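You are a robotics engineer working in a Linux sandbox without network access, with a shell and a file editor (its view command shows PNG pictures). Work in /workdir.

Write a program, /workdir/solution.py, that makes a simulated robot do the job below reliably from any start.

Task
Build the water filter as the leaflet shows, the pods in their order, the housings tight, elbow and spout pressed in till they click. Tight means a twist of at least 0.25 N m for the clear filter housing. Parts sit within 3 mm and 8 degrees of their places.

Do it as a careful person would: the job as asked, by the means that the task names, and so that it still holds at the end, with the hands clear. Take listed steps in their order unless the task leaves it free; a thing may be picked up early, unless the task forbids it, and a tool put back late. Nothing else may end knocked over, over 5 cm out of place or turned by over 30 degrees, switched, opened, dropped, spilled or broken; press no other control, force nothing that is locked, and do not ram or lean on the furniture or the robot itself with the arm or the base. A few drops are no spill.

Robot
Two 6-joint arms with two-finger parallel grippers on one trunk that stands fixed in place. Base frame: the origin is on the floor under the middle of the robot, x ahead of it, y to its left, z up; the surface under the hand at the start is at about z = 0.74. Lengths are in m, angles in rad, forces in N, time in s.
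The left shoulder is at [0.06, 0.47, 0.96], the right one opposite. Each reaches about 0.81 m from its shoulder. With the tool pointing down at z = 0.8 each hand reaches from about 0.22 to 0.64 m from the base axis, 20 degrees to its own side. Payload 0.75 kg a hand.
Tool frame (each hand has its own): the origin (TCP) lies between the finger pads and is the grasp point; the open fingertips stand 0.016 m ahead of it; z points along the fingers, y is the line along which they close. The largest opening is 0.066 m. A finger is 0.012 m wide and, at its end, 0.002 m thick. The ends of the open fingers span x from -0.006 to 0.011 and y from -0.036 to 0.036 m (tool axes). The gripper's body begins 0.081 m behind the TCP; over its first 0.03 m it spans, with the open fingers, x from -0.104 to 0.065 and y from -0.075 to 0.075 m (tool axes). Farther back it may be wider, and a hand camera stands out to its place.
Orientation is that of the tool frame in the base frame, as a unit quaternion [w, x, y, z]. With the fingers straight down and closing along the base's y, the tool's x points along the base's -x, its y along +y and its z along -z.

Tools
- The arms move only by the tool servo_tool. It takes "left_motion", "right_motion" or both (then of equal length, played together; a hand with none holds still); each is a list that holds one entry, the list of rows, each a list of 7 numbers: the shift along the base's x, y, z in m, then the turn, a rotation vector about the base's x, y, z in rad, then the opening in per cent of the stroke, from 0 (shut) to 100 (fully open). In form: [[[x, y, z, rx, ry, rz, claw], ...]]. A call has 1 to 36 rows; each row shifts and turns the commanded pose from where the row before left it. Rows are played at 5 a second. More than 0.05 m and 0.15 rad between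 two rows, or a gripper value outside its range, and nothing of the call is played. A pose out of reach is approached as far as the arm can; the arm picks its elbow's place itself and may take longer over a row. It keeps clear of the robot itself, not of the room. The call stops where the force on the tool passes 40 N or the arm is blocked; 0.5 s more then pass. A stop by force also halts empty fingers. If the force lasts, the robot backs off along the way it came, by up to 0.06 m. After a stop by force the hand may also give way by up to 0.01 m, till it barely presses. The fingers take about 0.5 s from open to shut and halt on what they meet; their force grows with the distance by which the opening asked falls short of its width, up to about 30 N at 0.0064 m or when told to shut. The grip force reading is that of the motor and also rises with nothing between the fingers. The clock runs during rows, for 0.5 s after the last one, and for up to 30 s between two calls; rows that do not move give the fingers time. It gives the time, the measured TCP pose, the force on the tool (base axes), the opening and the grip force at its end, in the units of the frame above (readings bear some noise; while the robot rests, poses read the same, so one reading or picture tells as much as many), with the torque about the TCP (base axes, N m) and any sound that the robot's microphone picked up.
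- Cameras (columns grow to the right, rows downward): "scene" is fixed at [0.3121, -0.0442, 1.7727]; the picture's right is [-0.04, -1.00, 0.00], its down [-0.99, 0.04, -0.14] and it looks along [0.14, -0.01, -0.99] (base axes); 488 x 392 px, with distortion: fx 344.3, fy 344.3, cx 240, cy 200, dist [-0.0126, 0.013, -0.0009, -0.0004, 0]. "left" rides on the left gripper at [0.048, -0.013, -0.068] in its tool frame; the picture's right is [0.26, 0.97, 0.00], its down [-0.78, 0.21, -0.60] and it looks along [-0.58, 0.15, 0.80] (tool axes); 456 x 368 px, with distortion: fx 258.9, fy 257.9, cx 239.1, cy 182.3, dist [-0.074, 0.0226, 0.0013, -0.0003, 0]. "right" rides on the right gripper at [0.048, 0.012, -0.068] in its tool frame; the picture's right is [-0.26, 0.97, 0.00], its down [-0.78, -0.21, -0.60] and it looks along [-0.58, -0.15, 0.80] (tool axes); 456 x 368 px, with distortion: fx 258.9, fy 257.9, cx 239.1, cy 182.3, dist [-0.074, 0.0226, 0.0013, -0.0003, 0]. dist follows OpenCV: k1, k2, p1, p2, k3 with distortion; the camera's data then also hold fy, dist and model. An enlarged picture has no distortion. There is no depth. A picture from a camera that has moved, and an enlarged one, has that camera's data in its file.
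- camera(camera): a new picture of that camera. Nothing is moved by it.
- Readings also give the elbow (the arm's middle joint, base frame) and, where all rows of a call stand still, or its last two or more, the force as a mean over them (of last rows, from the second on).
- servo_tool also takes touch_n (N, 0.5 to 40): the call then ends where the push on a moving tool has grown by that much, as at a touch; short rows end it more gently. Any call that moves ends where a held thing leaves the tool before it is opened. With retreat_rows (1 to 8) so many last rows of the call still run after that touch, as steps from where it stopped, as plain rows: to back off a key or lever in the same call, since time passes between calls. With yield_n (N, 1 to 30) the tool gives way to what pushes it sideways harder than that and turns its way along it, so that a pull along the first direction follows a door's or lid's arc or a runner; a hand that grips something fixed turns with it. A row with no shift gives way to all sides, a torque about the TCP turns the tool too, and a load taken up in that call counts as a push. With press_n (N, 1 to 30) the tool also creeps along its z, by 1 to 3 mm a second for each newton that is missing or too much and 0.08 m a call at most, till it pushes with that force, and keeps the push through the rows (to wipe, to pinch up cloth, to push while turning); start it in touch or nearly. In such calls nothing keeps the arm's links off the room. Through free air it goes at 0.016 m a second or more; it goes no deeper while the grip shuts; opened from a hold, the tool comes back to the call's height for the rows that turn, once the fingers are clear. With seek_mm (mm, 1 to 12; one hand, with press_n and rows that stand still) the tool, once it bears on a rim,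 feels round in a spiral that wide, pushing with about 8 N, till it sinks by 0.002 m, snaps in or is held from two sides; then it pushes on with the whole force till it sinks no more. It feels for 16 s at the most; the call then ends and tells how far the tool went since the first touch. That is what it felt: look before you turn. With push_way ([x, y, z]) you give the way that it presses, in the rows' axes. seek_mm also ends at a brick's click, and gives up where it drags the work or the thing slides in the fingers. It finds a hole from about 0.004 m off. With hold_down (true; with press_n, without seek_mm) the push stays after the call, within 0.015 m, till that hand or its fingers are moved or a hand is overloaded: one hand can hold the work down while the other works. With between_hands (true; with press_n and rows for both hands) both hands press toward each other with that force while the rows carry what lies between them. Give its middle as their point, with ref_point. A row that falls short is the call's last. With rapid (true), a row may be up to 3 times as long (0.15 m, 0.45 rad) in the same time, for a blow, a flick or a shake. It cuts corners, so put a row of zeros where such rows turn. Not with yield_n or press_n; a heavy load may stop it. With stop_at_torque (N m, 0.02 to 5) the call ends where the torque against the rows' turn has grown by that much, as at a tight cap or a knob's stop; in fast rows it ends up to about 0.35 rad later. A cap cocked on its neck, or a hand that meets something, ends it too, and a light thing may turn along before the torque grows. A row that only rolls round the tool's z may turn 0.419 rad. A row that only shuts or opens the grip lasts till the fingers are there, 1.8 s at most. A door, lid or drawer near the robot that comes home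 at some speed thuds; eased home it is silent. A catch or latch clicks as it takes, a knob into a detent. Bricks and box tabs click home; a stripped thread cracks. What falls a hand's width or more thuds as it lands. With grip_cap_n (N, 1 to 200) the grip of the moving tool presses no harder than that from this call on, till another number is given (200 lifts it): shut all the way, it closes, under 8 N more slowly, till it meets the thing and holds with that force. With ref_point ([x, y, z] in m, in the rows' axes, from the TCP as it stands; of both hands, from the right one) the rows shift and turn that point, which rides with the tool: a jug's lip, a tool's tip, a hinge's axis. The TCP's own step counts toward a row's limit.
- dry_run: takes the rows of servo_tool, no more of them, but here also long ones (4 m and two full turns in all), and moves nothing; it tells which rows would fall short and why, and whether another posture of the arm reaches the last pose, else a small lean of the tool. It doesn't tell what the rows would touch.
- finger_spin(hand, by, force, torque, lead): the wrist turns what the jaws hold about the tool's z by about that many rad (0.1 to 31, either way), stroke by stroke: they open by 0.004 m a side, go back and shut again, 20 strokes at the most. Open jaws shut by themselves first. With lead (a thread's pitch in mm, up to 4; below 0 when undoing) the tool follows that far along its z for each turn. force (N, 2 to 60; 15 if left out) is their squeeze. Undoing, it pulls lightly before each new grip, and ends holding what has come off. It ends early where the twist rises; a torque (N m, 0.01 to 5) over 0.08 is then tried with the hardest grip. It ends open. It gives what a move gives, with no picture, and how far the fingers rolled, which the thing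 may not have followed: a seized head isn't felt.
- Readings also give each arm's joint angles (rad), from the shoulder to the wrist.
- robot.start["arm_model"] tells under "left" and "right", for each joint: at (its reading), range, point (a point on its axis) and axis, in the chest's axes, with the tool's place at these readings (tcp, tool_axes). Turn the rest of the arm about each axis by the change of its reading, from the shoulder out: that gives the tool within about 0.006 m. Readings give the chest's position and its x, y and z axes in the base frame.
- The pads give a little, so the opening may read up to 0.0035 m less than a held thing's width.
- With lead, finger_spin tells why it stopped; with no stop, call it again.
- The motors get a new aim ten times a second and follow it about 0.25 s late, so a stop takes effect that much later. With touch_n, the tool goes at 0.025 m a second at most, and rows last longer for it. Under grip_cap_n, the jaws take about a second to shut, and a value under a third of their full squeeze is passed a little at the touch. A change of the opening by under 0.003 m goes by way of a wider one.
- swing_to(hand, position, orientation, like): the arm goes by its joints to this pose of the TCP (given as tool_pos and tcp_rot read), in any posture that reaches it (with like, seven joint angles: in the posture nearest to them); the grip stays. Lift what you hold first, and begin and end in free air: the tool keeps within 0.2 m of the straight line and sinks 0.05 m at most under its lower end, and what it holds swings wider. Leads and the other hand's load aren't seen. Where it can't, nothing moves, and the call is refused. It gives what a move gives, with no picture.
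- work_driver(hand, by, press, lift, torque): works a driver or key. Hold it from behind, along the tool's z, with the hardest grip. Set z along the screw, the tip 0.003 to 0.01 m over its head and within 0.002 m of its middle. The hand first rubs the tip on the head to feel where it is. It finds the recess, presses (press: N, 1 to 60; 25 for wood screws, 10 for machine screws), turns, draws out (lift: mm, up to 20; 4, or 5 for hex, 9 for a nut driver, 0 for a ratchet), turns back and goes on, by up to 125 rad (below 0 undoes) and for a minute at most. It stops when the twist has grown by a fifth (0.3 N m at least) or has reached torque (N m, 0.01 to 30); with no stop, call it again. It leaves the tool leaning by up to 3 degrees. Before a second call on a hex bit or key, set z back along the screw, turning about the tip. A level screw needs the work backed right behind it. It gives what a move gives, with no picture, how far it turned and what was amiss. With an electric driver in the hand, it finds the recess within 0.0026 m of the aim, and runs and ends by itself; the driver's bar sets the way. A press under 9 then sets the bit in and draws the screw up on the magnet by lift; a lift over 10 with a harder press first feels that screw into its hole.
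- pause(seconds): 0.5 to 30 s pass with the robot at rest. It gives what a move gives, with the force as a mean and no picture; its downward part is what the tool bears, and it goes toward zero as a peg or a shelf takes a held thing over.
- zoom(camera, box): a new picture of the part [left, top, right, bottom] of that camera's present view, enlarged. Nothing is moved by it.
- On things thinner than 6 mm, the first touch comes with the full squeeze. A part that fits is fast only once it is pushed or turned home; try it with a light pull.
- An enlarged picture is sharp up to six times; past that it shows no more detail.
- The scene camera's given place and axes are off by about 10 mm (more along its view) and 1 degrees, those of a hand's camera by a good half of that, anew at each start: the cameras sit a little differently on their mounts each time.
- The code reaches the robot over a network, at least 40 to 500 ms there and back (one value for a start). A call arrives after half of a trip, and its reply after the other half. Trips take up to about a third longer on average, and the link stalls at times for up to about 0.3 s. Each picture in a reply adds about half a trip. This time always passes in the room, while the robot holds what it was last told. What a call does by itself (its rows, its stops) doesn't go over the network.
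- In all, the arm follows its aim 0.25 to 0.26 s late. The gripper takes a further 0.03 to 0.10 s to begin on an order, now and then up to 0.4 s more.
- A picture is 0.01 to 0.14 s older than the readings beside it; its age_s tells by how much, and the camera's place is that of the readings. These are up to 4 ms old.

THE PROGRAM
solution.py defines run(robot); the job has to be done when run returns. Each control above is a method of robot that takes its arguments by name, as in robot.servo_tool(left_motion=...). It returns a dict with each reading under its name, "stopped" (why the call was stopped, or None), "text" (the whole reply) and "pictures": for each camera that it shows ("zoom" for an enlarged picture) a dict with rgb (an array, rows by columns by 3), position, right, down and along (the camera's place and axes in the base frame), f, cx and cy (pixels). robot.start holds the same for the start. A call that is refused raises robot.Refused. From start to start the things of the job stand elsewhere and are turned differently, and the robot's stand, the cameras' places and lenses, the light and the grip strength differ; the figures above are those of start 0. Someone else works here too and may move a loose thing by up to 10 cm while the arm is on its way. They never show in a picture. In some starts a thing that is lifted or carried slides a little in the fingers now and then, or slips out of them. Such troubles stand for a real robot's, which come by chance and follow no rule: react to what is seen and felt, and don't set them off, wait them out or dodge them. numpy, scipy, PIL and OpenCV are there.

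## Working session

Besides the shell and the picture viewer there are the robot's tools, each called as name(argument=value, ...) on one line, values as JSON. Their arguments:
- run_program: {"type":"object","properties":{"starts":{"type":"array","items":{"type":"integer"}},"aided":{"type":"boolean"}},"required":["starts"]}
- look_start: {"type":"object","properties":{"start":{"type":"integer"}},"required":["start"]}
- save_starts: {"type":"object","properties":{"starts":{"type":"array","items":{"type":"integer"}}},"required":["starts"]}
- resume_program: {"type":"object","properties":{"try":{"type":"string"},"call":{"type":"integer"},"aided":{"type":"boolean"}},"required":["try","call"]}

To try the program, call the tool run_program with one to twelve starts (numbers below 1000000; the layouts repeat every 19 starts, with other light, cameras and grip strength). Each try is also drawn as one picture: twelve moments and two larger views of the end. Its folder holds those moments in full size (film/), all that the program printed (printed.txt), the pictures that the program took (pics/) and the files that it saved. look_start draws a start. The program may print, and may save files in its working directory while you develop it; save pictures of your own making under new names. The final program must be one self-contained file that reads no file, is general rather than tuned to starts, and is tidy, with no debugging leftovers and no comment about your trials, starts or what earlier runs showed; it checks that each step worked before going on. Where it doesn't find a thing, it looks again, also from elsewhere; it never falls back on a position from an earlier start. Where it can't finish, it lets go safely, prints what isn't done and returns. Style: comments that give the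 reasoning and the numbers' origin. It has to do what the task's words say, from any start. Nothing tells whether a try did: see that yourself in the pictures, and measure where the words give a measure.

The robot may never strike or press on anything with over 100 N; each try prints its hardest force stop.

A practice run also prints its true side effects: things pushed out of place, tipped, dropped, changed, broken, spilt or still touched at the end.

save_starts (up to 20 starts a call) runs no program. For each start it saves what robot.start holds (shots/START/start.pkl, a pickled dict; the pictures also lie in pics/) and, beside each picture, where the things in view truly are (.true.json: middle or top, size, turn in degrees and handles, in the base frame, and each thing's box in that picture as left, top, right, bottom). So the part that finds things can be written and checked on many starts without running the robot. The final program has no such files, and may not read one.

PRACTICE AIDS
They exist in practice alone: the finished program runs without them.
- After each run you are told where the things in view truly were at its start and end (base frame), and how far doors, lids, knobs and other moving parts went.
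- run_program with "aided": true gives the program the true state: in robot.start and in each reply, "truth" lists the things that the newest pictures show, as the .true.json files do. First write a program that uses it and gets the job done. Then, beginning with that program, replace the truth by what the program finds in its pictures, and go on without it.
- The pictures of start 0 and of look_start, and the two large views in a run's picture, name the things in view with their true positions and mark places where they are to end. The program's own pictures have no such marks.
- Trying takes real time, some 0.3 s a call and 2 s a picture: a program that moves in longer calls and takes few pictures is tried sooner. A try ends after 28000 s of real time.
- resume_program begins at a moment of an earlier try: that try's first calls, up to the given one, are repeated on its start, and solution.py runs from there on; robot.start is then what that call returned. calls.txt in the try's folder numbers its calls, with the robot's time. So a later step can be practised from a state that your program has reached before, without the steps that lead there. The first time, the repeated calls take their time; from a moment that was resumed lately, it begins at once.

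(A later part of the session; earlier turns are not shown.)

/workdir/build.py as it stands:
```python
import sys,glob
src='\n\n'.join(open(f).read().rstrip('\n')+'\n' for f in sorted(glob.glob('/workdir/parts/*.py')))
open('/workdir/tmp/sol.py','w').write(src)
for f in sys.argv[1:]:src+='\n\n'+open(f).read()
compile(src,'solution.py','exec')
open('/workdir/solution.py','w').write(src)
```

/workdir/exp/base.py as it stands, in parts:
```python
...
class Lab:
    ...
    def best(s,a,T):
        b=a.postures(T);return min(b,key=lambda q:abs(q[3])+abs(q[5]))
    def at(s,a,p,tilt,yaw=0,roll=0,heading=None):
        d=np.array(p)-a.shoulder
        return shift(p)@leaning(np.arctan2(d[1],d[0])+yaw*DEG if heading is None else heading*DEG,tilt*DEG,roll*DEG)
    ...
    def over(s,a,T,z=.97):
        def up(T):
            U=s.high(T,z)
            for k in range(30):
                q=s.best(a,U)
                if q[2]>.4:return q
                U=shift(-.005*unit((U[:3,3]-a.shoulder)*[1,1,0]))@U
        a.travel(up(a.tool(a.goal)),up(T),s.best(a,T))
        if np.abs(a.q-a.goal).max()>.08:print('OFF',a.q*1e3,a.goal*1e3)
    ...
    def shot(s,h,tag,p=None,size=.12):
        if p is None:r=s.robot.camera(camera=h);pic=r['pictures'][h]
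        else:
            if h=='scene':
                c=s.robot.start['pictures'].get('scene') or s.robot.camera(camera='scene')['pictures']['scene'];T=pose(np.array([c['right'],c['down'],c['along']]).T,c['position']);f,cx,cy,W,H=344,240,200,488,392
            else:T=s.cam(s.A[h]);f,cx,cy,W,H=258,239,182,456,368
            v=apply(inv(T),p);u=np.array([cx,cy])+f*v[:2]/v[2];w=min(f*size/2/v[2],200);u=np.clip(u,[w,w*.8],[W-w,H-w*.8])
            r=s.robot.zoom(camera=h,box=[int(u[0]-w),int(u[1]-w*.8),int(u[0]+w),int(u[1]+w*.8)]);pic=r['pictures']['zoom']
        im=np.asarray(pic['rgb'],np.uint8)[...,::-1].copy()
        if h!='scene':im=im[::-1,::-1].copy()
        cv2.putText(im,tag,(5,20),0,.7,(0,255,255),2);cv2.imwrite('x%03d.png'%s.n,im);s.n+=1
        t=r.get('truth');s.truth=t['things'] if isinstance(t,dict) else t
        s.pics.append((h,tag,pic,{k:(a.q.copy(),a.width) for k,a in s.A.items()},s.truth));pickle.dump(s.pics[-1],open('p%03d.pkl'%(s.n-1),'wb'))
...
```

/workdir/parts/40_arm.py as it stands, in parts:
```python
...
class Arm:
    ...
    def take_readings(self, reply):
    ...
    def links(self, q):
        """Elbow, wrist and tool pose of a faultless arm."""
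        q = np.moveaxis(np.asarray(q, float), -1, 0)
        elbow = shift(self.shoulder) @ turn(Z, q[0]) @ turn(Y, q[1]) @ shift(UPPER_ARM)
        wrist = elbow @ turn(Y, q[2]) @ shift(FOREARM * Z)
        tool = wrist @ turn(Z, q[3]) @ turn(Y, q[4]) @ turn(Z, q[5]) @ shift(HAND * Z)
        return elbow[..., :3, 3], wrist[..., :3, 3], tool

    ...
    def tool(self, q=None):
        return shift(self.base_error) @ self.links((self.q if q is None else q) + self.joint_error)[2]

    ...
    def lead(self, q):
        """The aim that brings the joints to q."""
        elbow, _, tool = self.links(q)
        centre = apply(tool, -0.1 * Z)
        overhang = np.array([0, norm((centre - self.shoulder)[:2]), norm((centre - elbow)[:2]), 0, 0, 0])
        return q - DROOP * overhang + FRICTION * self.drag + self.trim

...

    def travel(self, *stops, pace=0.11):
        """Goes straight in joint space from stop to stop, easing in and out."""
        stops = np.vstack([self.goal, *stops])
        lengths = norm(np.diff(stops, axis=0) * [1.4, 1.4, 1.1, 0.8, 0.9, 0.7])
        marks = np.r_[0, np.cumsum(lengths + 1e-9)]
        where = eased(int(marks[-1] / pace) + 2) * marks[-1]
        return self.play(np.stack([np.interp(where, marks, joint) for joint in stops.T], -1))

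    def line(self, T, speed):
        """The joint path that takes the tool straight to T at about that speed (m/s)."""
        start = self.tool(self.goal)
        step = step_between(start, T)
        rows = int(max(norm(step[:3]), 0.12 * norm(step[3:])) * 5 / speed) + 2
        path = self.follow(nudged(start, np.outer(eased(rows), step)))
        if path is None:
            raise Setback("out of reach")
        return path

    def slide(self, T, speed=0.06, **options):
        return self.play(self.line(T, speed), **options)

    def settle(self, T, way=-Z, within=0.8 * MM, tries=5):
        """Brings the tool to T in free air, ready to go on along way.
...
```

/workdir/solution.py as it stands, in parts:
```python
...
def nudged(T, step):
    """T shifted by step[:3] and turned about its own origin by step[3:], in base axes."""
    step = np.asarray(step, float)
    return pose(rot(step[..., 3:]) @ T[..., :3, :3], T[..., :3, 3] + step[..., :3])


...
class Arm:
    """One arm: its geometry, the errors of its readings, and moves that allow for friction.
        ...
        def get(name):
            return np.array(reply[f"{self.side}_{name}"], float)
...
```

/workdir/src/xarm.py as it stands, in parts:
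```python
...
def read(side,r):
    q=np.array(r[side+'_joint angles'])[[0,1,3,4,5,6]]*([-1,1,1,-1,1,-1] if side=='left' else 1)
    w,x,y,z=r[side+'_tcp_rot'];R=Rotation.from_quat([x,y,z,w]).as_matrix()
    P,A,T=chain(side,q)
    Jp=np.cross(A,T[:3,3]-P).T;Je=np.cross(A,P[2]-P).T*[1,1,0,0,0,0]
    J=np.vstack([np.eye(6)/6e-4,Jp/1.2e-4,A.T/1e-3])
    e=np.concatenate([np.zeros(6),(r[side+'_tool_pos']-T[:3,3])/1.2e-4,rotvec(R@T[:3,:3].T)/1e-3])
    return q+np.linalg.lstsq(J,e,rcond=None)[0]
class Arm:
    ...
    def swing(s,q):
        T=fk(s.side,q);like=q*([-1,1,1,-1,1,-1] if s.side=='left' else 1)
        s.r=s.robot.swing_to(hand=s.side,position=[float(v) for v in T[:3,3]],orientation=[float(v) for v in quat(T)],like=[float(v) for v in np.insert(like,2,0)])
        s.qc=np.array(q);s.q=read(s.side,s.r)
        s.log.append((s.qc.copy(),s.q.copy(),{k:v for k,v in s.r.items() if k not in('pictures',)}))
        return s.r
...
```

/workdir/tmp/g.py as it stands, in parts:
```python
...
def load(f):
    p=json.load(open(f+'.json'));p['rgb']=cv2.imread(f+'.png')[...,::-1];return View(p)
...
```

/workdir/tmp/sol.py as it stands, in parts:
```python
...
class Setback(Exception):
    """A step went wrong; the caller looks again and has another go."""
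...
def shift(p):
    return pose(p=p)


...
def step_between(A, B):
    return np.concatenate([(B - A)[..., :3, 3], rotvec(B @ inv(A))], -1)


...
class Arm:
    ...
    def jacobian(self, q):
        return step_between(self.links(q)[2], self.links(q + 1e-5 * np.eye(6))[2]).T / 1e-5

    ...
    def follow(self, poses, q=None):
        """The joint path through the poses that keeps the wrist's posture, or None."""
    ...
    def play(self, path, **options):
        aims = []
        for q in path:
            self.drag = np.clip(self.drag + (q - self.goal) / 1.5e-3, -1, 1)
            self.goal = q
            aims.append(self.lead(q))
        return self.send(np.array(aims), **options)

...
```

View /workdir/tmp/a.png

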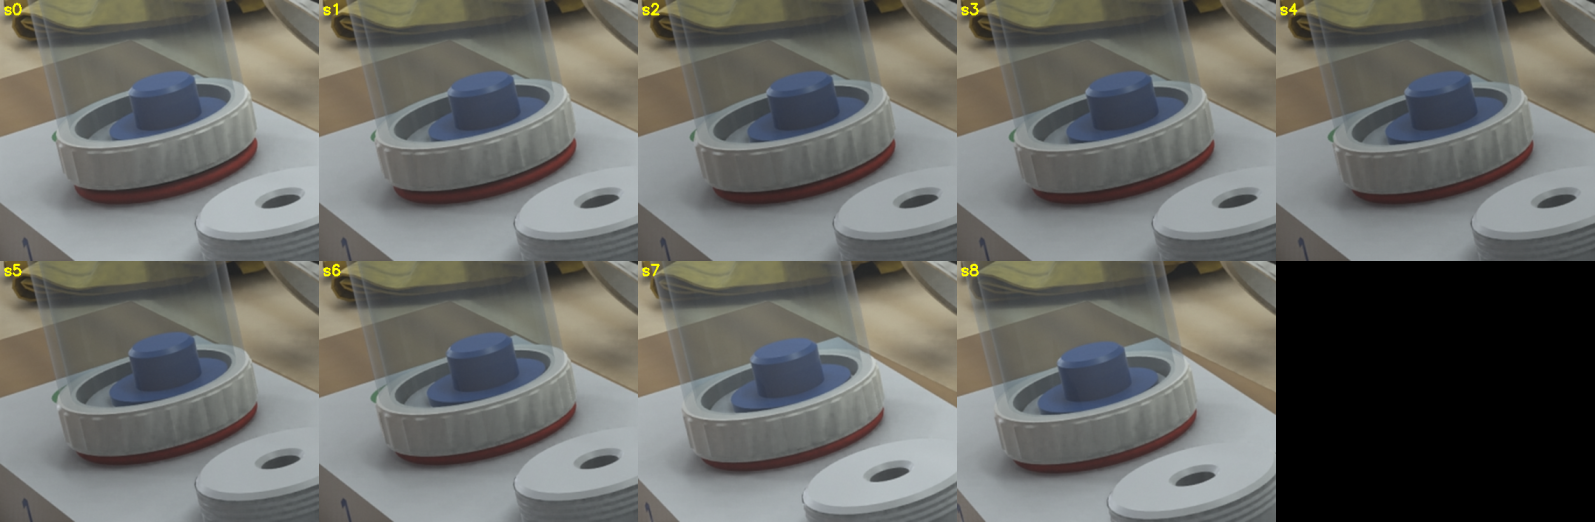

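```bash
cd /workdir
python - <<'E'
s=open('parts/40_arm.py').read()
a=s.index('    def travel(');b=s.index('    def line(')
s=s[:a]+'''    def swing(self, q):
        """Goes straight in joint space; unlike rows, this can pass a straight wrist."""
        self.drag = np.clip(self.drag + (q - self.q) / 0.02, -1, 1)
        aim = self.lead(q)
        T = self.links(aim)[2]
        try:
            self.take_readings(self.robot.swing_to(
                hand=self.side, position=T[:3, 3].tolist(), like=np.insert(aim * self.mirror, 2, 0).tolist(),
                orientation=np.roll(Rotation.from_matrix(T[:3, :3]).as_quat(), 1).tolist()))
        except self.robot.Refused as refusal:
            raise Setback(f"swing refused: {refusal}")
        self.aim, self.goal = aim, q

'''+s[b:]
open('parts/40_arm.py','w').write(s)
s=open('exp/base.py').read()
s=s.replace("a.travel(up(a.tool(a.goal)),up(T),s.best(a,T))","[a.swing(q) for q in(up(a.tool(a.goal)),up(T),s.best(a,T))]")
open('exp/base.py','w').write(s)
E
cat > exp/e4.py <<'E'
def run(robot):
    L=Lab(robot);l,r=L.A['left'],L.A['right'];L.over(r,L.at(r,[.3,-.55,1.0],10))
    rng=np.random.default_rng(int(l.q[0]*1e4)%1000);a=l;D=[]
    send=a.send
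    def spy(aims,**k):
        ok=send(aims,**k);D.append((a.aim.copy(),a.q.copy(),a.drag.copy()))
        print((step_between(a.tool(a.goal),a.tool())*1e3)[:3],[t for t in a.reply['text'].split('\n') if not t.startswith(('left_','right_','chest','time_s','left joints','stops so'))] or '',end='');return ok
    a.send=spy
    for q3 in(.35,.45,.5,.6,.7,.8,.9,1.1,1.4,1.7,2,2.3):
        while True:
            T=L.at(a,[rng.uniform(.3,.62),rng.uniform(-.15,.3),rng.uniform(.95,.97)],rng.uniform(0,55),rng.uniform(-50,50));q=L.best(a,T)
            if abs(q[2]-q3)<.03 and abs(q[4])>.3:break
        a.swing(L.best(a,shift(.02*Z-.01*T[:3,2])@T));print(q.round(2).tolist(),'swing',step_between(a.tool(a.goal),a.tool())*1e3,a.reply['time_s'])
        a.settle(T);print(' down',end='');a.slide(shift(-.03*Z)@T,.04);print(' trim',a.trim*1e3)
    pickle.dump(D,open('out.pkl','wb'))
E
python build.py exp/base.py exp/e4.py
```

```text
(no output)
```

run_program(starts=[0,5], aided=true)

```text
start 0: the program crashed; ended at 4 s after 3 calls; force stops 0; side effects: none; picture: runs/013_start0/film.png
truly, at the start (base frame, m): red sealing ring middle [0.34, 0.17, 0.762], turned -90.0 degrees; steel core tube middle [0.48, -0.265, 0.809], turned -90.0 degrees; blue end cap middle [0.408, 0.05, 0.76], turned -2.0 degrees; red sealing ring middle [0.34, 0.08, 0.762], turned -90.0 degrees; steel core tube middle [0.533, -0.265, 0.809], turned -90.0 degrees; blue end cap middle [0.661, -0.091, 0.748], turned 107.0 degrees; red sealing ring middle [0.34, -0.01, 0.762], turned -90.0 degrees; steel core tube middle [0.586, -0.265, 0.809], turned -90.0 degrees; blue end cap middle [0.422, 0.187, 0.76], turned -47.0 degrees; white cartridge middle [0.454, -0.207, 0.792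], turned -115.0 degrees; black cartridge middle [0.651, -0.282, 0.78], turned -22.0 degrees; orange mineral pod middle [0.415, -0.039, 0.762], turned -53.0 degrees; green mineral pod middle [0.411, -0.136, 0.762], turned 149.0 degrees; yellow mineral pod middle [0.401, -0.272, 0.762], turned 3.0 degrees; purple mineral pod middle [0.32, -0.266, 0.762], turned -38.0 degrees; clear filter housing middle [0.709, 0.08, 0.796], turned -21.0 degrees
truly, at the end (base frame, m): red sealing ring middle [0.34, 0.17, 0.762], turned -90.0 degrees; steel core tube middle [0.48, -0.265, 0.809], turned -90.0 degrees; blue end cap middle [0.408, 0.05, 0.76], turned -2.0 degrees; red sealing ring middle [0.34, 0.08, 0.762], turned -90.0 degrees; steel core tube middle [0.533, -0.265, 0.809], turned -90.0 degrees; blue end cap middle [0.661, -0.091, 0.748], turned 107.0 degrees; red sealing ring middle [0.34, -0.01, 0.762], turned -90.0 degrees; steel core tube middle [0.586, -0.265, 0.809], turned -90.0 degrees; blue end cap middle [0.422, 0.187, 0.76], turned -47.0 degrees; white cartridge middle [0.454, -0.207, 0.792], turned -115.0 degrees; black cartridge middle [0.651, -0.282, 0.78], turned -22.0 degrees; orange mineral pod middle [0.415, -0.039, 0.762], turned -53.0 degrees; green mineral pod middle [0.411, -0.136, 0.762], turned 149.0 degrees; yellow mineral pod middle [0.401, -0.272, 0.762], turned 3.0 degrees; purple mineral pod middle [0.32, -0.266, 0.762], turned -38.0 degrees; clear filter housing middle [0.709, 0.08, 0.796], turned -21.0 degrees
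  r = _umath_linalg.det(a, signature=signature)
Traceback (most recent call last):
  File "solution.py", line 369, in run
    a.swing(L.best(a,shift(.02*Z-.01*T[:3,2])@T));print(q.round(2).tolist(),'swing',step_between(a.tool(a.goal),a.tool())*1e3,a.reply['time_s'])
    ~~~~~~~^^^^^^^^^^^^^^^^^^^^^^^^^^^^^^^^^^^^^^
  File "solution.py", line 232, in swing
    orientation=np.roll(Rotation.from_matrix(T[:3, :3]).as_quat(), 1).tolist()))
                        ~~~~~~~~~~~~~~~~~~~~^^^^^^^^^^^
  File "scipy/spatial/transform/_rotation.pyx", line 1159, in scipy.spatial.transform._rotation.Rotation.from_matrix
numpy.linalg.LinAlgError: SVD did not converge

start 5: the program crashed; ended at 4 s after 3 calls; force stops 0; side effects: none; picture: runs/013_start5/film.png
truly, at the start (base frame, m): red sealing ring middle [0.39, 0.17, 0.762], turned -90.0 degrees; steel core tube middle [0.53, -0.265, 0.809], turned -90.0 degrees; blue end cap middle [0.59, 0.261, 0.76], turned -114.0 degrees; red sealing ring middle [0.39, 0.08, 0.762], turned -90.0 degrees; steel core tube middle [0.583, -0.265, 0.809], turned -90.0 degrees; blue end cap middle [0.427, -0.197, 0.76], turned -170.0 degrees; red sealing ring middle [0.39, -0.01, 0.762], turned -90.0 degrees; steel core tube middle [0.636, -0.265, 0.809], turned -90.0 degrees; blue end cap middle [0.414, 0.253, 0.76], turned -26.0 degrees; white cartridge middle [0.379, -0.311, 0.792], turned -110.0 degrees; black cartridge middle [0.462, -0.064, 0.792], turned 61.0 degrees; orange mineral pod middle [0.319, -0.098, 0.75], turned 170.0 degrees; green mineral pod middle [0.457, -0.136, 0.762], turned 116.0 degrees; yellow mineral pod middle [0.457, -0.269, 0.762], turned -4.0 degrees; purple mineral pod middle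 [0.33, -0.242, 0.758], turned -148.0 degrees; clear filter housing middle [0.743, 0.282, 0.769], turned -88.0 degrees
truly, at the end (base frame, m): red sealing ring middle [0.39, 0.17, 0.762], turned -90.0 degrees; steel core tube middle [0.53, -0.265, 0.809], turned -90.0 degrees; blue end cap middle [0.59, 0.261, 0.76], turned -114.0 degrees; red sealing ring middle [0.39, 0.08, 0.762], turned -90.0 degrees; steel core tube middle [0.583, -0.265, 0.809], turned -90.0 degrees; blue end cap middle [0.427, -0.197, 0.76], turned -170.0 degrees; red sealing ring middle [0.39, -0.01, 0.762], turned -90.0 degrees; steel core tube middle [0.636, -0.265, 0.809], turned -90.0 degrees; blue end cap middle [0.414, 0.253, 0.76], turned -26.0 degrees; white cartridge middle [0.379, -0.311, 0.792], turned -110.0 degrees; black cartridge middle [0.462, -0.064, 0.792], turned 61.0 degrees; orange mineral pod middle [0.319, -0.098, 0.75], turned 170.0 degrees; green mineral pod middle [0.457, -0.136, 0.762], turned 116.0 degrees; yellow mineral pod middle [0.457, -0.269, 0.762], turned -4.0 degrees; purple mineral pod middle [0.33, -0.242, 0.758], turned -148.0 degrees; clear filter housing middle [0.743, 0.282, 0.769], turned -88.0 degrees
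  r = _umath_linalg.det(a, signature=signature)
Traceback (most recent call last):
  File "solution.py", line 369, in run
    a.swing(L.best(a,shift(.02*Z-.01*T[:3,2])@T));print(q.round(2).tolist(),'swing',step_between(a.tool(a.goal),a.tool())*1e3,a.reply['time_s'])
    ~~~~~~~^^^^^^^^^^^^^^^^^^^^^^^^^^^^^^^^^^^^^^
  File "solution.py", line 232, in swing
    orientation=np.roll(Rotation.from_matrix(T[:3, :3]).as_quat(), 1).tolist()))
                        ~~~~~~~~~~~~~~~~~~~~^^^^^^^^^^^
  File "scipy/spatial/transform/_rotation.pyx", line 1159, in scipy.spatial.transform._rotation.Rotation.from_matrix
numpy.linalg.LinAlgError: SVD did not converge
```

```bash
cd /workdir && cat runs/013*/log.txt | tr -s ' '
```

```text
(no output)
```

```bash
cd /workdir && sed -i 's/shift(.02\*Z-.01\*T\[:3,2\])@T/shift(.02*Z-.025*unit(T[:3,3]-a.shoulder))@T/' exp/e4.py && python build.py exp/base.py exp/e4.py
```

```text
(no output)
```

run_program(starts=[0,5], aided=true)

```text
start 0: the program ran to its end; ended at 114 s after 69 calls; force stops 0; side effects: none; picture: runs/014_start0/film.png
truly, at the start (base frame, m): red sealing ring middle [0.34, 0.17, 0.762], turned -90.0 degrees; steel core tube middle [0.48, -0.265, 0.809], turned -90.0 degrees; blue end cap middle [0.408, 0.05, 0.76], turned -2.0 degrees; red sealing ring middle [0.34, 0.08, 0.762], turned -90.0 degrees; steel core tube middle [0.533, -0.265, 0.809], turned -90.0 degrees; blue end cap middle [0.661, -0.091, 0.748], turned 107.0 degrees; red sealing ring middle [0.34, -0.01, 0.762], turned -90.0 degrees; steel core tube middle [0.586, -0.265, 0.809], turned -90.0 degrees; blue end cap middle [0.422, 0.187, 0.76], turned -47.0 degrees; white cartridge middle [0.454, -0.207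, 0.792], turned -115.0 degrees; black cartridge middle [0.651, -0.282, 0.78], turned -22.0 degrees; orange mineral pod middle [0.415, -0.039, 0.762], turned -53.0 degrees; green mineral pod middle [0.411, -0.136, 0.762], turned 149.0 degrees; yellow mineral pod middle [0.401, -0.272, 0.762], turned 3.0 degrees; purple mineral pod middle [0.32, -0.266, 0.762], turned -38.0 degrees; clear filter housing middle [0.709, 0.08, 0.796], turned -21.0 degrees
truly, at the end (base frame, m): red sealing ring middle [0.34, 0.17, 0.762], turned -90.0 degrees; steel core tube middle [0.48, -0.265, 0.809], turned -90.0 degrees; blue end cap middle [0.408, 0.05, 0.76], turned -2.0 degrees; red sealing ring middle [0.34, 0.08, 0.762], turned -90.0 degrees; steel core tube middle [0.533, -0.265, 0.809], turned -90.0 degrees; blue end cap middle [0.661, -0.091, 0.748], turned 107.0 degrees; red sealing ring middle [0.34, -0.01, 0.762], turned -90.0 degrees; steel core tube middle [0.586, -0.265, 0.809], turned -90.0 degrees; blue end cap middle [0.422, 0.187, 0.76], turned -47.0 degrees; white cartridge middle [0.454, -0.207, 0.792], turned -115.0 degrees; black cartridge middle [0.651, -0.282, 0.78], turned -22.0 degrees; orange mineral pod middle [0.415, -0.039, 0.762], turned -53.0 degrees; green mineral pod middle [0.411, -0.136, 0.762], turned 149.0 degrees; yellow mineral pod middle [0.401, -0.272, 0.762], turned 3.0 degrees; purple mineral pod middle [0.32, -0.266, 0.762], turned -38.0 degrees; clear filter housing middle [0.709, 0.08, 0.796], turned -21.0 degrees

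start 5: the program ran to its end; ended at 134 s after 79 calls; force stops 0; side effects: none; picture: runs/014_start5/film.png
truly, at the start (base frame, m): red sealing ring middle [0.39, 0.17, 0.762], turned -90.0 degrees; steel core tube middle [0.53, -0.265, 0.809], turned -90.0 degrees; blue end cap middle [0.59, 0.261, 0.76], turned -114.0 degrees; red sealing ring middle [0.39, 0.08, 0.762], turned -90.0 degrees; steel core tube middle [0.583, -0.265, 0.809], turned -90.0 degrees; blue end cap middle [0.427, -0.197, 0.76], turned -170.0 degrees; red sealing ring middle [0.39, -0.01, 0.762], turned -90.0 degrees; steel core tube middle [0.636, -0.265, 0.809], turned -90.0 degrees; blue end cap middle [0.414, 0.253, 0.76], turned -26.0 degrees; white cartridge middle [0.379, -0.311, 0.792], turned -110.0 degrees; black cartridge middle [0.462, -0.064, 0.792], turned 61.0 degrees; orange mineral pod middle [0.319, -0.098, 0.75], turned 170.0 degrees; green mineral pod middle [0.457, -0.136, 0.762], turned 116.0 degrees; yellow mineral pod middle [0.457, -0.269, 0.762], turned -4.0 degrees; purple mineral pod middle [0.33, -0.242, 0.758], turned -148.0 degrees; clear filter housing middle [0.743, 0.282, 0.769], turned -88.0 degrees
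truly, at the end (base frame, m): red sealing ring middle [0.39, 0.17, 0.762], turned -90.0 degrees; steel core tube middle [0.53, -0.265, 0.809], turned -90.0 degrees; blue end cap middle [0.59, 0.261, 0.76], turned -114.0 degrees; red sealing ring middle [0.39, 0.08, 0.762], turned -90.0 degrees; steel core tube middle [0.583, -0.265, 0.809], turned -90.0 degrees; blue end cap middle [0.427, -0.197, 0.76], turned -170.0 degrees; red sealing ring middle [0.39, -0.01, 0.762], turned -90.0 degrees; steel core tube middle [0.636, -0.265, 0.809], turned -90.0 degrees; blue end cap middle [0.414, 0.253, 0.76], turned -26.0 degrees; white cartridge middle [0.379, -0.311, 0.792], turned -110.0 degrees; black cartridge middle [0.462, -0.064, 0.792], turned 61.0 degrees; orange mineral pod middle [0.319, -0.098, 0.75], turned 170.0 degrees; green mineral pod middle [0.457, -0.136, 0.762], turned 116.0 degrees; yellow mineral pod middle [0.457, -0.269, 0.762], turned -4.0 degrees; purple mineral pod middle [0.33, -0.242, 0.758], turned -148.0 degrees; clear filter housing middle [0.743, 0.282, 0.769], turned -88.0 degrees
```

```bash
cd /workdir && cat runs/014*/log.txt | tr -s ' '
```

```text
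[-0.48, 0.98, 0.34, 0.05, 1.66, -0.34] swing [ 1.1 1.5 -2.9 3. 4.4 3.2] 5.5
[-1.9 0.8 7. ] [ 0.7 0.4 -5.5] [ 0.6 -0.4 -7.2] [-0.7 -0. -1. ] [-0.5 0.1 6.9] down[ 0.2 0.1 -3.7] trim [ 1.1 -10.5 22.7 -2.6 -23.4 0. ]
[-1.12, 0.97, 0.43, -0.2, 1.31, 0.44] swing [-5.4 -1.6 -3.9 -1.6 0.2 -3.6] 17.0
[-0.1 1. -7.9] [ 0.6 -1.4 3.2] [-0. 0.7 2.3] [ 0.1 -1. -2.8] [-0.5 0.2 -0. ] down[ 0.2 -0.3 3.2] trim [ 1.6 -8.5 1.2 -2.9 -4.8 -0.7]
[-0.62, 1.02, 0.49, -0.73, 1.03, 0.98] swing [ 5.8 6. 0.7 5.1 -1. 14.7] 28.4
[1.1 0.9 4.7] [-0.1 0. -5.5] [0.4 0.2 0.1] down[-0.5 -0.1 4.4] trim [ 0.8 -6.4 -3.5 -8.9 0.4 3.1]
[-0.51, 0.85, 0.63, -0.24, 1.4, 0.77] swing [ 0.8 0.5 1.6 -6.9 -0.3 -2.9] 36.5
[-0.8 -0.9 0.9] [-1.1 -0.5 -1.4] [0.5 0.7 2. ] [-0.2 -0.6 -0.7] down[ 1.3 -0.3 3.9] trim [ 1.5 -7.1 -0.4 -1.4 -5.9 -1.1]
[-0.93, 0.83, 0.68, 0.09, 1.09, -0.2] swing [ -2.6 -2.2 1.2 -0. -1.1 -10.8] 46.2
[1.5 1.4 0.4] [-0.9 0.2 -0.2] [-0.5 -0.8 -1.1] [ 0.3 -1.2 2.2] [0.4 0.4 0.6] down[ 1.5 1.3 -4. ] trim [-1. -6.5 3.5 3.8 -6.7 -3.3]
[-1.29, 0.86, 0.79, 0.82, 0.91, -1.15] swing [-4. -1.4 -1.2 -3.4 5.9 -6.9] 57.7
[-0.8 -0.3 0.4] [-1. 0. -1.2] [-0.1 0.3 -3. ] [ 1. -0.5 2.4] [-0.5 1.3 -1.7] down[ 0.9 -1.4 3.2] trim [ -0.6 0.6 -18.5 1. 4.9 2. ]
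[-1.24, 0.73, 0.89, 0.47, 1.13, -0.96] swing [ 1.2 -1.9 3.9 -8.3 -1.1 3.9] 68.8
[ 0.1 -1.5 1.8] [-0.6 -0.7 -1.3] [-0.6 0.4 -1.1] [ 0.6 1.3 -2.9] [-0.1 -1.5 4.8] down[0.1 0.2 2.1] trim [ 0.7 -4.9 -3.6 5.3 -1.2 -1.9]
[-0.45, 0.59, 1.1, 0.42, 1.18, -1.1] swing [ 0.9 3.9 2.7 -1.2 -5.4 5.9] 80.4
[ 0.2 -0.1 0.5] down[-0.2 0.9 0.9] trim [ 0.8 -2.1 -7.8 3.9 4.7 -0.6]
[-0.51, 0.38, 1.42, 0.03, 1.2, -0.2] swing [ 0.6 1.2 2.3 4.5 -1. 3.8] 85.4
[ 0.2 0.9 -1.3] [-0.2 0.3 1.1] down[1.6 0.8 0.5] trim [ 0.5 -1.8 -9.1 -1.1 3.1 -2.8]
[-0.42, 0.16, 1.71, -0.13, 1.14, 0.82] swing [ 0.8 -0.5 3.6 -4. -4.9 6.8] 92.0
[ 1. -0.4 0.3] [-0.5 -0.1 -0.6] down[0.6 0.6 0.7] trim [-0.4 -3.4 -8.3 2.8 4.8 -3.6]
[-0.91, 0.09, 1.99, 0.91, 0.76, -1.52] swing [ 0.4 -0.5 5.2 -8.6 -3.9 0.8] 99.6
[ 0.7 -0.3 0.4] [-0.1 -0.2 1.1] down[0. 0.2 0.3] trim [-0.5 -2.9 -4. 4.9 2.7 -6.7]
[-0.63, -0.22, 2.27, -0.12, 0.51, 0.18] swing [-0.7 0.7 4.1 1.3 -7.5 1.9] 106.8
[-0.6 0.9 -1.8] [-0. -0.9 0.2] [-0.5 0.3 0.3] down[0.8 0.3 0.1] trim [ 3.9 -3.3 -6.7 -6.9 1.9 7.1]
[-0.95, 1.04, 0.33, -0.45, 1.22, 0.71] swing [ 1.1 1.8 -3.3 7.7 2.4 2.5] 5.8
[-3.1 1.1 -0.9] [ 1.4 -0.2 -6.7] [0.3 0.3 3.2] [-1. -1.3 -1.6] [0.7 1.3 0.9] down[1.2 2.3 0.3] trim [ 2.3 -30.2 50.7 -10.5 -36.9 15.2]
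[-0.7, 0.98, 0.42, -0.22, 1.2, 0.39] swing [ 6.7 10.8 -0.3 -5.3 -7.3 12.6] 16.8
[ 0.3 0.5 -3.1] [-1.9 -0.6 1.9] [-0.4 -0.2 -2. ] [ 0.3 -0. 4.3] [ 0.1 -0.5 -1.5] down[-0.2 1. 0.2] trim [ 3.2 -9.3 6.1 -2.2 -8.2 5.3]
[-0.86, 1.0, 0.5, 0.32, 0.88, -0.46] swing [-0.9 0.3 -0.1 4.5 2.2 -6. ] 28.4
[ 1.1 -0.4 -1.7] [-0.7 0.2 0.3] down[ 0.3 -0.1 3.5] trim [ 1.5 -16.3 17.1 6.7 -13.8 -8.4]
[-1.07, 0.85, 0.58, -0.05, 1.65, 0.82] swing [ 1.6 1.6 0.2 -4. -7.7 16.4] 35.4
[ 0.9 1.6 -0.4] [ 0. -1.2 -0.2] [-0.3 1.1 0.8] [ 0.4 -0.2 -0.4] down[ 0.8 -0.4 0.9] trim [ 1.9 -2.6 -9.1 -2.3 3.5 1.8]
[-1.2, 0.89, 0.72, 0.69, 1.07, -1.11] swing [1.2 1.1 0.1 2.8 7.4 4.7] 46.0
[-0. 0.8 0.6] [-1.3 -0.6 -1.9] [0.5 0.1 1.8] [ 1.4 0.3 -1.3] [ 0.9 -0.1 2.2] down[ 1.1 1. -1.8] trim [-2.3 -3.3 -1. 7.2 0.5 -5.2]
[-0.78, 0.87, 0.81, -0.68, 0.67, 0.85] swing [-1.7 -0. -2.7 10.3 -0.1 -4.4] 58.6
[-1.9 0.3 -2. ] [ 0.5 -2.1 -0.8] [-2.1 1.1 3.1] [ 0.6 1.9 -1.3] [-0.1 -2.3 -0.3] down[-0.5 0.8 -0.8] trim [ 3.4 1.4 -12.4 2.6 7.1 -10.3]
[-1.15, 0.69, 0.91, 0.34, 1.16, -0.8] swing [ 2.1 1. -0.1 -1. 4.7 12.1] 70.9
[-0.9 1.4 -4.6] [ 2.1 -0.7 2.7] [ 0.7 0. -0.5] down[0.3 0.9 2.2] trim [ 1.1 -8.6 -1.4 0.4 -2.4 -3.7]
[-1.05, 0.64, 1.11, -0.49, 0.82, 0.79] swing [-0.7 0.5 2.4 -1.9 -3.7 1.1] 79.7
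[-0.1 1.3 2. ] [0.1 0.5 1.2] [-1.1 0.1 -0.6] [ 1. -1.6 -4.1] [-0.7 0.2 4.3] down[0.9 1.4 0.2] trim [ 1.5 -2.2 -3.8 0.2 -4.4 -2.3]
[-0.26, 0.39, 1.43, -0.29, 0.93, 0.65] swing [ 1. 2.4 1.7 -2.5 -9.1 6.2] 91.6
[ 0.3 -0.5 -1.3] [-1.1 -0.6 -1.4] [-1.1 -0. 1.6] [1.5 0.9 1.2] [ 1.7 0.1 -0.3] down[-0.8 0.6 -0.4] trim [ 1.8 -5.4 -0.3 -1.8 -1.8 5. ]
[-0.67, 0.32, 1.69, -0.64, 0.54, 0.92] swing [-0.7 0.3 2.3 0.2 -6.7 -6.8] 102.8
[-2. 0.3 -0.7] [ 1. -0.6 0.9] [-1.5 -0. -0.5] [ 0.5 0.6 -0.5] [2.5 0.1 1.1] down[-0.5 1.4 -0. ] trim [ 0.7 -6.5 4.4 -9.1 -8.6 9.1]
[-0.64, 0.04, 2.02, -0.4, 0.47, 0.58] swing [-2. -0.5 2.9 -3.1 -7.5 -3.4] 114.0
[-1.5 -0.2 -2.3] [ 0.3 -1.6 0.6] [-0.5 1.8 -0.6] [-1.3 -0.8 1.1] [ 0.4 1.2 -0.2] down[ 0.9 0. -1.5] trim [ 4.2 -1.6 -7.2 -7.7 -0.4 6.3]
[-1.2, -0.07, 2.28, -1.88, -0.84, 1.2] swing [ 0.9 2. 2.3 -6.8 10. 9.6] 126.7
[-0.1 -0.5 -2.9] [0.4 0.2 1.2] [-0. -0.3 -0.5] down[ 0.4 -0.4 -0.7] trim [ 0.4 -6.8 -2. 6.6 5.2 -0.3]
```

```bash
cd /workdir && cat > exp/e4.py <<'E'
def run(robot):
    L=Lab(robot);l,r=L.A['left'],L.A['right'];L.over(r,L.at(r,[.3,-.55,1.0],10))
    rng=np.random.default_rng(1);a=l
    for p,tilt in(([.548,-.03,.89],26),([.548,-.03,.89],36),([.548,.06,.83],36)):
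        T=L.at(a,p,tilt,10);q0=L.best(a,T);L.over(a,T);print(q0.round(2).tolist())
        rates=np.linalg.solve(a.jacobian(q0),np.r_[-Z,0,0,0]);sg=np.where(rates<-.15,-1,1);print(rates)
        base=sg*np.array([5,9,7,9,9,14])*1e-3
        for name,ru,prof in(('slow',base*1.5,[1,1,1,.95,.8,.6,.4,.2,0,0,0]),('cart',base*[1,.3,.5,1,.5,1]+rates*.012,[.5,1,1,.95,.8,.6,.4,.2,0,0,0]),('small',base*.7,[.5,1,1,.8,.5,.25,0,0,0]),
                            ('ease',base*2,[.5,1,1,.95,.7,.45,.25,.12,.05,0,0,0]),('cartq',base*[1,.3,.5,1,.5,1]+rates*.012,[1,1,.6,.3,.1,0,0])):
            E=[]
            for i in range(8):
                q=a.follow([shift(rng.normal(size=3)*.0015)@T])[0];a.play(q-np.outer(prof,ru));E.append(np.r_[step_between(a.tool(q),a.tool())[:3],a.q-q]*1e3)
            print(name,np.mean(E,0),np.std(E,0,ddof=1))
E
python build.py exp/base.py exp/e4.py
```

```text
(no output)
```

run_program(starts=[0,5], aided=true)

```text
start 0: the program crashed; ended at 6 s after 5 calls; force stops 0; side effects: none; picture: runs/015_start0/film.png
truly, at the start (base frame, m): red sealing ring middle [0.34, 0.17, 0.762], turned -90.0 degrees; steel core tube middle [0.48, -0.265, 0.809], turned -90.0 degrees; blue end cap middle [0.408, 0.05, 0.76], turned -2.0 degrees; red sealing ring middle [0.34, 0.08, 0.762], turned -90.0 degrees; steel core tube middle [0.533, -0.265, 0.809], turned -90.0 degrees; blue end cap middle [0.661, -0.091, 0.748], turned 107.0 degrees; red sealing ring middle [0.34, -0.01, 0.762], turned -90.0 degrees; steel core tube middle [0.586, -0.265, 0.809], turned -90.0 degrees; blue end cap middle [0.422, 0.187, 0.76], turned -47.0 degrees; white cartridge middle [0.454, -0.207, 0.792], turned -115.0 degrees; black cartridge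 middle [0.651, -0.282, 0.78], turned -22.0 degrees; orange mineral pod middle [0.415, -0.039, 0.762], turned -53.0 degrees; green mineral pod middle [0.411, -0.136, 0.762], turned 149.0 degrees; yellow mineral pod middle [0.401, -0.272, 0.762], turned 3.0 degrees; purple mineral pod middle [0.32, -0.266, 0.762], turned -38.0 degrees; clear filter housing middle [0.709, 0.08, 0.796], turned -21.0 degrees
truly, at the end (base frame, m): red sealing ring middle [0.34, 0.17, 0.762], turned -90.0 degrees; steel core tube middle [0.48, -0.265, 0.809], turned -90.0 degrees; blue end cap middle [0.408, 0.05, 0.76], turned -2.0 degrees; red sealing ring middle [0.34, 0.08, 0.762], turned -90.0 degrees; steel core tube middle [0.533, -0.265, 0.809], turned -90.0 degrees; blue end cap middle [0.661, -0.091, 0.748], turned 107.0 degrees; red sealing ring middle [0.34, -0.01, 0.762], turned -90.0 degrees; steel core tube middle [0.586, -0.265, 0.809], turned -90.0 degrees; blue end cap middle [0.422, 0.187, 0.76], turned -47.0 degrees; white cartridge middle [0.454, -0.207, 0.792], turned -115.0 degrees; black cartridge middle [0.651, -0.282, 0.78], turned -22.0 degrees; orange mineral pod middle [0.415, -0.039, 0.762], turned -53.0 degrees; green mineral pod middle [0.411, -0.136, 0.762], turned 149.0 degrees; yellow mineral pod middle [0.401, -0.272, 0.762], turned 3.0 degrees; purple mineral pod middle [0.32, -0.266, 0.762], turned -38.0 degrees; clear filter housing middle [0.709, 0.08, 0.796], turned -21.0 degrees
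  r = _umath_linalg.det(a, signature=signature)
Traceback (most recent call last):
  File "solution.py", line 361, in run
    T=L.at(a,p,tilt,10);q0=L.best(a,T);L.over(a,T);print(q0.round(2).tolist())
                                       ~~~~~~^^^^^
  File "solution.py", line 306, in over
    [a.swing(q) for q in(up(a.tool(a.goal)),up(T),s.best(a,T))]
     ~~~~~~~^^^
  File "solution.py", line 232, in swing
    orientation=np.roll(Rotation.from_matrix(T[:3, :3]).as_quat(), 1).tolist()))
                        ~~~~~~~~~~~~~~~~~~~~^^^^^^^^^^^
  File "scipy/spatial/transform/_rotation.pyx", line 1159, in scipy.spatial.transform._rotation.Rotation.from_matrix
numpy.linalg.LinAlgError: SVD did not converge

start 5: the program crashed; ended at 6 s after 5 calls; force stops 0; side effects: none; picture: runs/015_start5/film.png
truly, at the start (base frame, m): red sealing ring middle [0.39, 0.17, 0.762], turned -90.0 degrees; steel core tube middle [0.53, -0.265, 0.809], turned -90.0 degrees; blue end cap middle [0.59, 0.261, 0.76], turned -114.0 degrees; red sealing ring middle [0.39, 0.08, 0.762], turned -90.0 degrees; steel core tube middle [0.583, -0.265, 0.809], turned -90.0 degrees; blue end cap middle [0.427, -0.197, 0.76], turned -170.0 degrees; red sealing ring middle [0.39, -0.01, 0.762], turned -90.0 degrees; steel core tube middle [0.636, -0.265, 0.809], turned -90.0 degrees; blue end cap middle [0.414, 0.253, 0.76], turned -26.0 degrees; white cartridge middle [0.379, -0.311, 0.792], turned -110.0 degrees; black cartridge middle [0.462, -0.064, 0.792], turned 61.0 degrees; orange mineral pod middle [0.319, -0.098, 0.75], turned 170.0 degrees; green mineral pod middle [0.457, -0.136, 0.762], turned 116.0 degrees; yellow mineral pod middle [0.457, -0.269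, 0.762], turned -4.0 degrees; purple mineral pod middle [0.33, -0.242, 0.758], turned -148.0 degrees; clear filter housing middle [0.743, 0.282, 0.769], turned -88.0 degrees
truly, at the end (base frame, m): red sealing ring middle [0.39, 0.17, 0.762], turned -90.0 degrees; steel core tube middle [0.53, -0.265, 0.809], turned -90.0 degrees; blue end cap middle [0.59, 0.261, 0.76], turned -114.0 degrees; red sealing ring middle [0.39, 0.08, 0.762], turned -90.0 degrees; steel core tube middle [0.583, -0.265, 0.809], turned -90.0 degrees; blue end cap middle [0.427, -0.197, 0.76], turned -170.0 degrees; red sealing ring middle [0.39, -0.01, 0.762], turned -90.0 degrees; steel core tube middle [0.636, -0.265, 0.809], turned -90.0 degrees; blue end cap middle [0.414, 0.253, 0.76], turned -26.0 degrees; white cartridge middle [0.379, -0.311, 0.792], turned -110.0 degrees; black cartridge middle [0.462, -0.064, 0.792], turned 61.0 degrees; orange mineral pod middle [0.319, -0.098, 0.75], turned 170.0 degrees; green mineral pod middle [0.457, -0.136, 0.762], turned 116.0 degrees; yellow mineral pod middle [0.457, -0.269, 0.762], turned -4.0 degrees; purple mineral pod middle [0.33, -0.242, 0.758], turned -148.0 degrees; clear filter housing middle [0.743, 0.282, 0.769], turned -88.0 degrees
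  r = _umath_linalg.det(a, signature=signature)
Traceback (most recent call last):
  File "solution.py", line 361, in run
    T=L.at(a,p,tilt,10);q0=L.best(a,T);L.over(a,T);print(q0.round(2).tolist())
                                       ~~~~~~^^^^^
  File "solution.py", line 306, in over
    [a.swing(q) for q in(up(a.tool(a.goal)),up(T),s.best(a,T))]
     ~~~~~~~^^^
  File "solution.py", line 232, in swing
    orientation=np.roll(Rotation.from_matrix(T[:3, :3]).as_quat(), 1).tolist()))
                        ~~~~~~~~~~~~~~~~~~~~^^^^^^^^^^^
  File "scipy/spatial/transform/_rotation.pyx", line 1159, in scipy.spatial.transform._rotation.Rotation.from_matrix
numpy.linalg.LinAlgError: SVD did not converge
```

```bash
cd /workdir && cat runs/015*/log.txt | tr -s ' '
```

```text
(no output)
```

```bash
cd /workdir && sed -i 's/(\[.548,-.03,.89\],26),(\[.548,-.03,.89\],36)/([.548,-.03,.89],34),([.548,-.03,.89],43)/; s/(\[.548,.06,.83\],36)/([.548,.06,.83],45)/' exp/e4.py && python build.py exp/base.py exp/e4.py && cat > tmp/mock.py <<'E'
"""kinematics-only stand-in for the robot: catches my own slips before a real try"""
import sys,os,runpy,pickle,numpy as np
os.makedirs('/workdir/tmp/mock',exist_ok=True);os.chdir('/workdir/tmp/mock')
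S=runpy.run_path('/workdir/solution.py');globals().update({k:S[k] for k in('Arm','Rotation','nudged','pose')})
class R:
    class Refused(Exception):pass
    def __init__(s):
        s.start=pickle.load(open('/workdir/shots/0/start.pkl','rb'));s.A={h:Arm(s,h) for h in('left','right')};s.w={h:.066 for h in s.A};s.n=0
    def rep(s):
        r=dict(s.start,stopped=None,text='');s.n+=1
        for h,a in s.A.items():
            q=a.q+[0,.02,.008,0,0,0];T=a.links(q)[2];r[h+'_joint angles']=np.insert(q*a.mirror,2,0);r[h+'_tool_pos']=T[:3,3];r[h+'_tcp_rot']=np.roll(Rotation.from_matrix(T[:3,:3]).as_quat(),1);r[h+'_grip_width']=s.w[h]
        return r
    def servo_tool(s,**k):
        for h,a in s.A.items():
            for row in k.get(h+'_motion',[[]])[0]:
                q=a.follow([nudged(a.tool(),row[:6])],a.q)[0]
                if abs(q[4])<.1 or q[2]<.3:print('WARN',s.n,h,q,file=sys.stderr)
                a.q=q;s.w[h]=max(row[6]*.00066,.02)
        return s.rep()
    def swing_to(s,hand,like,**k):s.A[hand].q=np.delete(like,2)*s.A[hand].mirror;return s.rep()
    def pause(s,**k):return s.rep()
    def camera(s,camera):return {'pictures':s.start['pictures'],'truth':[]}
    def zoom(s,camera,box):return {'pictures':{'zoom':s.start['pictures'][camera]},'truth':[]}
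r=R();S['run'](r);print('mock ok',r.n,'calls',file=sys.stderr)
E
python tmp/mock.py; head -3 tmp/mock/log.txt
```

```text
[-0.83, 1.02, 0.59, 0.14, 0.94, -0.27]
[-0.   0.3  2.7  0.3 -3.  -0.5]
slow [  1.    3.7 -10.9   4.   10.9   9.2   3.   -3.   -4. ] [0. 0. 0. 0. 0. 0. 0. 0. 0.]mock ok 132 calls
```

run_program(starts=[5], aided=true)

```text
start 5: the program ran to its end; ended at 326 s after 132 calls; force stops 0; side effects: none; picture: runs/016_start5/film.png
truly, at the start (base frame, m): red sealing ring middle [0.39, 0.17, 0.762], turned -90.0 degrees; steel core tube middle [0.53, -0.265, 0.809], turned -90.0 degrees; blue end cap middle [0.59, 0.261, 0.76], turned -114.0 degrees; red sealing ring middle [0.39, 0.08, 0.762], turned -90.0 degrees; steel core tube middle [0.583, -0.265, 0.809], turned -90.0 degrees; blue end cap middle [0.427, -0.197, 0.76], turned -170.0 degrees; red sealing ring middle [0.39, -0.01, 0.762], turned -90.0 degrees; steel core tube middle [0.636, -0.265, 0.809], turned -90.0 degrees; blue end cap middle [0.414, 0.253, 0.76], turned -26.0 degrees; white cartridge middle [0.379, -0.311, 0.792], turned -110.0 degrees; black cartridge middle [0.462, -0.064, 0.792], turned 61.0 degrees; orange mineral pod middle [0.319, -0.098, 0.75], turned 170.0 degrees; green mineral pod middle [0.457, -0.136, 0.762], turned 116.0 degrees; yellow mineral pod middle [0.457, -0.269, 0.762], turned -4.0 degrees; purple mineral pod middle [0.33, -0.242, 0.758], turned -148.0 degrees; clear filter housing middle [0.743, 0.282, 0.769], turned -88.0 degrees
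truly, at the end (base frame, m): red sealing ring middle [0.39, 0.17, 0.762], turned -90.0 degrees; steel core tube middle [0.53, -0.265, 0.809], turned -90.0 degrees; blue end cap middle [0.59, 0.261, 0.76], turned -114.0 degrees; red sealing ring middle [0.39, 0.08, 0.762], turned -90.0 degrees; steel core tube middle [0.583, -0.265, 0.809], turned -90.0 degrees; blue end cap middle [0.427, -0.197, 0.76], turned -170.0 degrees; red sealing ring middle [0.39, -0.01, 0.762], turned -90.0 degrees; steel core tube middle [0.636, -0.265, 0.809], turned -90.0 degrees; blue end cap middle [0.414, 0.253, 0.76], turned -26.0 degrees; white cartridge middle [0.379, -0.311, 0.792], turned -110.0 degrees; black cartridge middle [0.462, -0.064, 0.792], turned 61.0 degrees; orange mineral pod middle [0.319, -0.098, 0.75], turned 170.0 degrees; green mineral pod middle [0.457, -0.136, 0.762], turned 116.0 degrees; yellow mineral pod middle [0.457, -0.269, 0.762], turned -4.0 degrees; purple mineral pod middle [0.33, -0.242, 0.758], turned -148.0 degrees; clear filter housing middle [0.743, 0.282, 0.769], turned -88.0 degrees
```

```bash
cd /workdir && cat runs/016*/log.txt | tr -s ' '
```

```text
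[-0.83, 1.02, 0.59, 0.14, 0.94, -0.27]
[-0. 0.3 2.7 0.3 -3. -0.5]
slow [-2.6 0.6 -8.1 -1.9 6. 9.4 -1.4 0.5 3.6] [0.8 0.8 2.4 0.8 5. 8.3 2.6 5.6 3.9]
cart [-1.8 0.2 -7.3 -1.5 10.9 -2.1 -1.9 5.4 4. ] [0.8 0.8 3. 0.7 1.3 9.5 2.4 7. 1.7]
small [-2.2 0.3 -9.3 -2.1 11.4 2.6 0. 2.5 0.2] [0.9 0.7 2.1 1.4 4.1 9.9 2.9 6. 3. ]
ease [-2.1 0.2 -8.8 -2.1 12.7 -1.6 -0.2 5.4 3.2] [ 1.2 0.6 1.3 1.1 8.2 14.7 2.2 8.1 3.2]
cartq [ -1.8 0.2 -9.5 -1.8 20. -14.9 -0.8 14.9 3.9] [ 0.9 1.2 2.4 1.5 8.6 15.7 2.7 8.1 4.9]
[-0.84, 0.89, 0.91, 0.26, 0.61, -0.39]
[-0. 1.1 1.3 0.9 -2.3 -1.1]
slow [-2. 0.7 -6.6 -1.2 6. 5. -2.8 2.2 3.2] [0.8 0.8 1.6 1.1 2.4 4.5 2.8 2.6 2.2]
cart [-1.7 0.6 -5.1 -0.5 3.1 6.9 -4.1 -1.2 4.3] [1. 0.7 1.4 1.5 2.2 3.3 3.3 4.8 4.9]
small [-2.9 1.5 -7.7 -1.1 1.3 17.6 -1.3 -5.4 -0.9] [0.9 0.8 2.3 1. 4.4 6.1 3.4 4. 4.3]
ease [-1.5 1.5 -6.6 1.2 2.5 12.7 -6.5 -5.8 5.9] [0.9 1.2 1.4 1.5 3.5 4.8 6. 3.7 6.5]
cartq [-1.7 1.9 -6.6 1.5 1.7 13.2 -8.2 -3.4 7.4] [0.7 1.2 2.9 1.7 3.8 5.5 3.7 4.5 4.4]
[-0.75, 0.75, 1.41, 0.67, 0.24, -0.83]
[ 0. 1.9 0.1 5.2 -1.6 -5.3]
slow [-2.7 1.2 -4.4 -1.1 2. 7.9 -5.7 -0. 4.6] [ 0.6 0.6 1.1 2. 2.1 3.7 21.7 4.3 21.4]
cart [ -3.2 1.4 -4. -1.7 -0.4 12.3 7.6 -2.7 -10.1] [ 0.8 0.6 1.5 1.2 2. 3.2 15.6 3.4 15.1]
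small [ -2.5 2. -4.2 -0.3 0.2 12.7 13.4 -4.8 -16. ] [ 1.1 0.9 0.6 1.8 2.6 4.9 12. 1.8 12.8]
ease [-3.3 1.6 -4.6 -1.5 0.2 12.7 4.3 -2.4 -7.5] [ 1. 0.7 1.1 1.9 1.6 3.2 13.5 4.7 9.7]
cartq [-2.7 2. -4. 0.1 -0.9 13.1 2.2 -4.6 -2.9] [ 1. 0.8 0.7 1.4 2.2 4.5 12.7 3.2 13. ]
```

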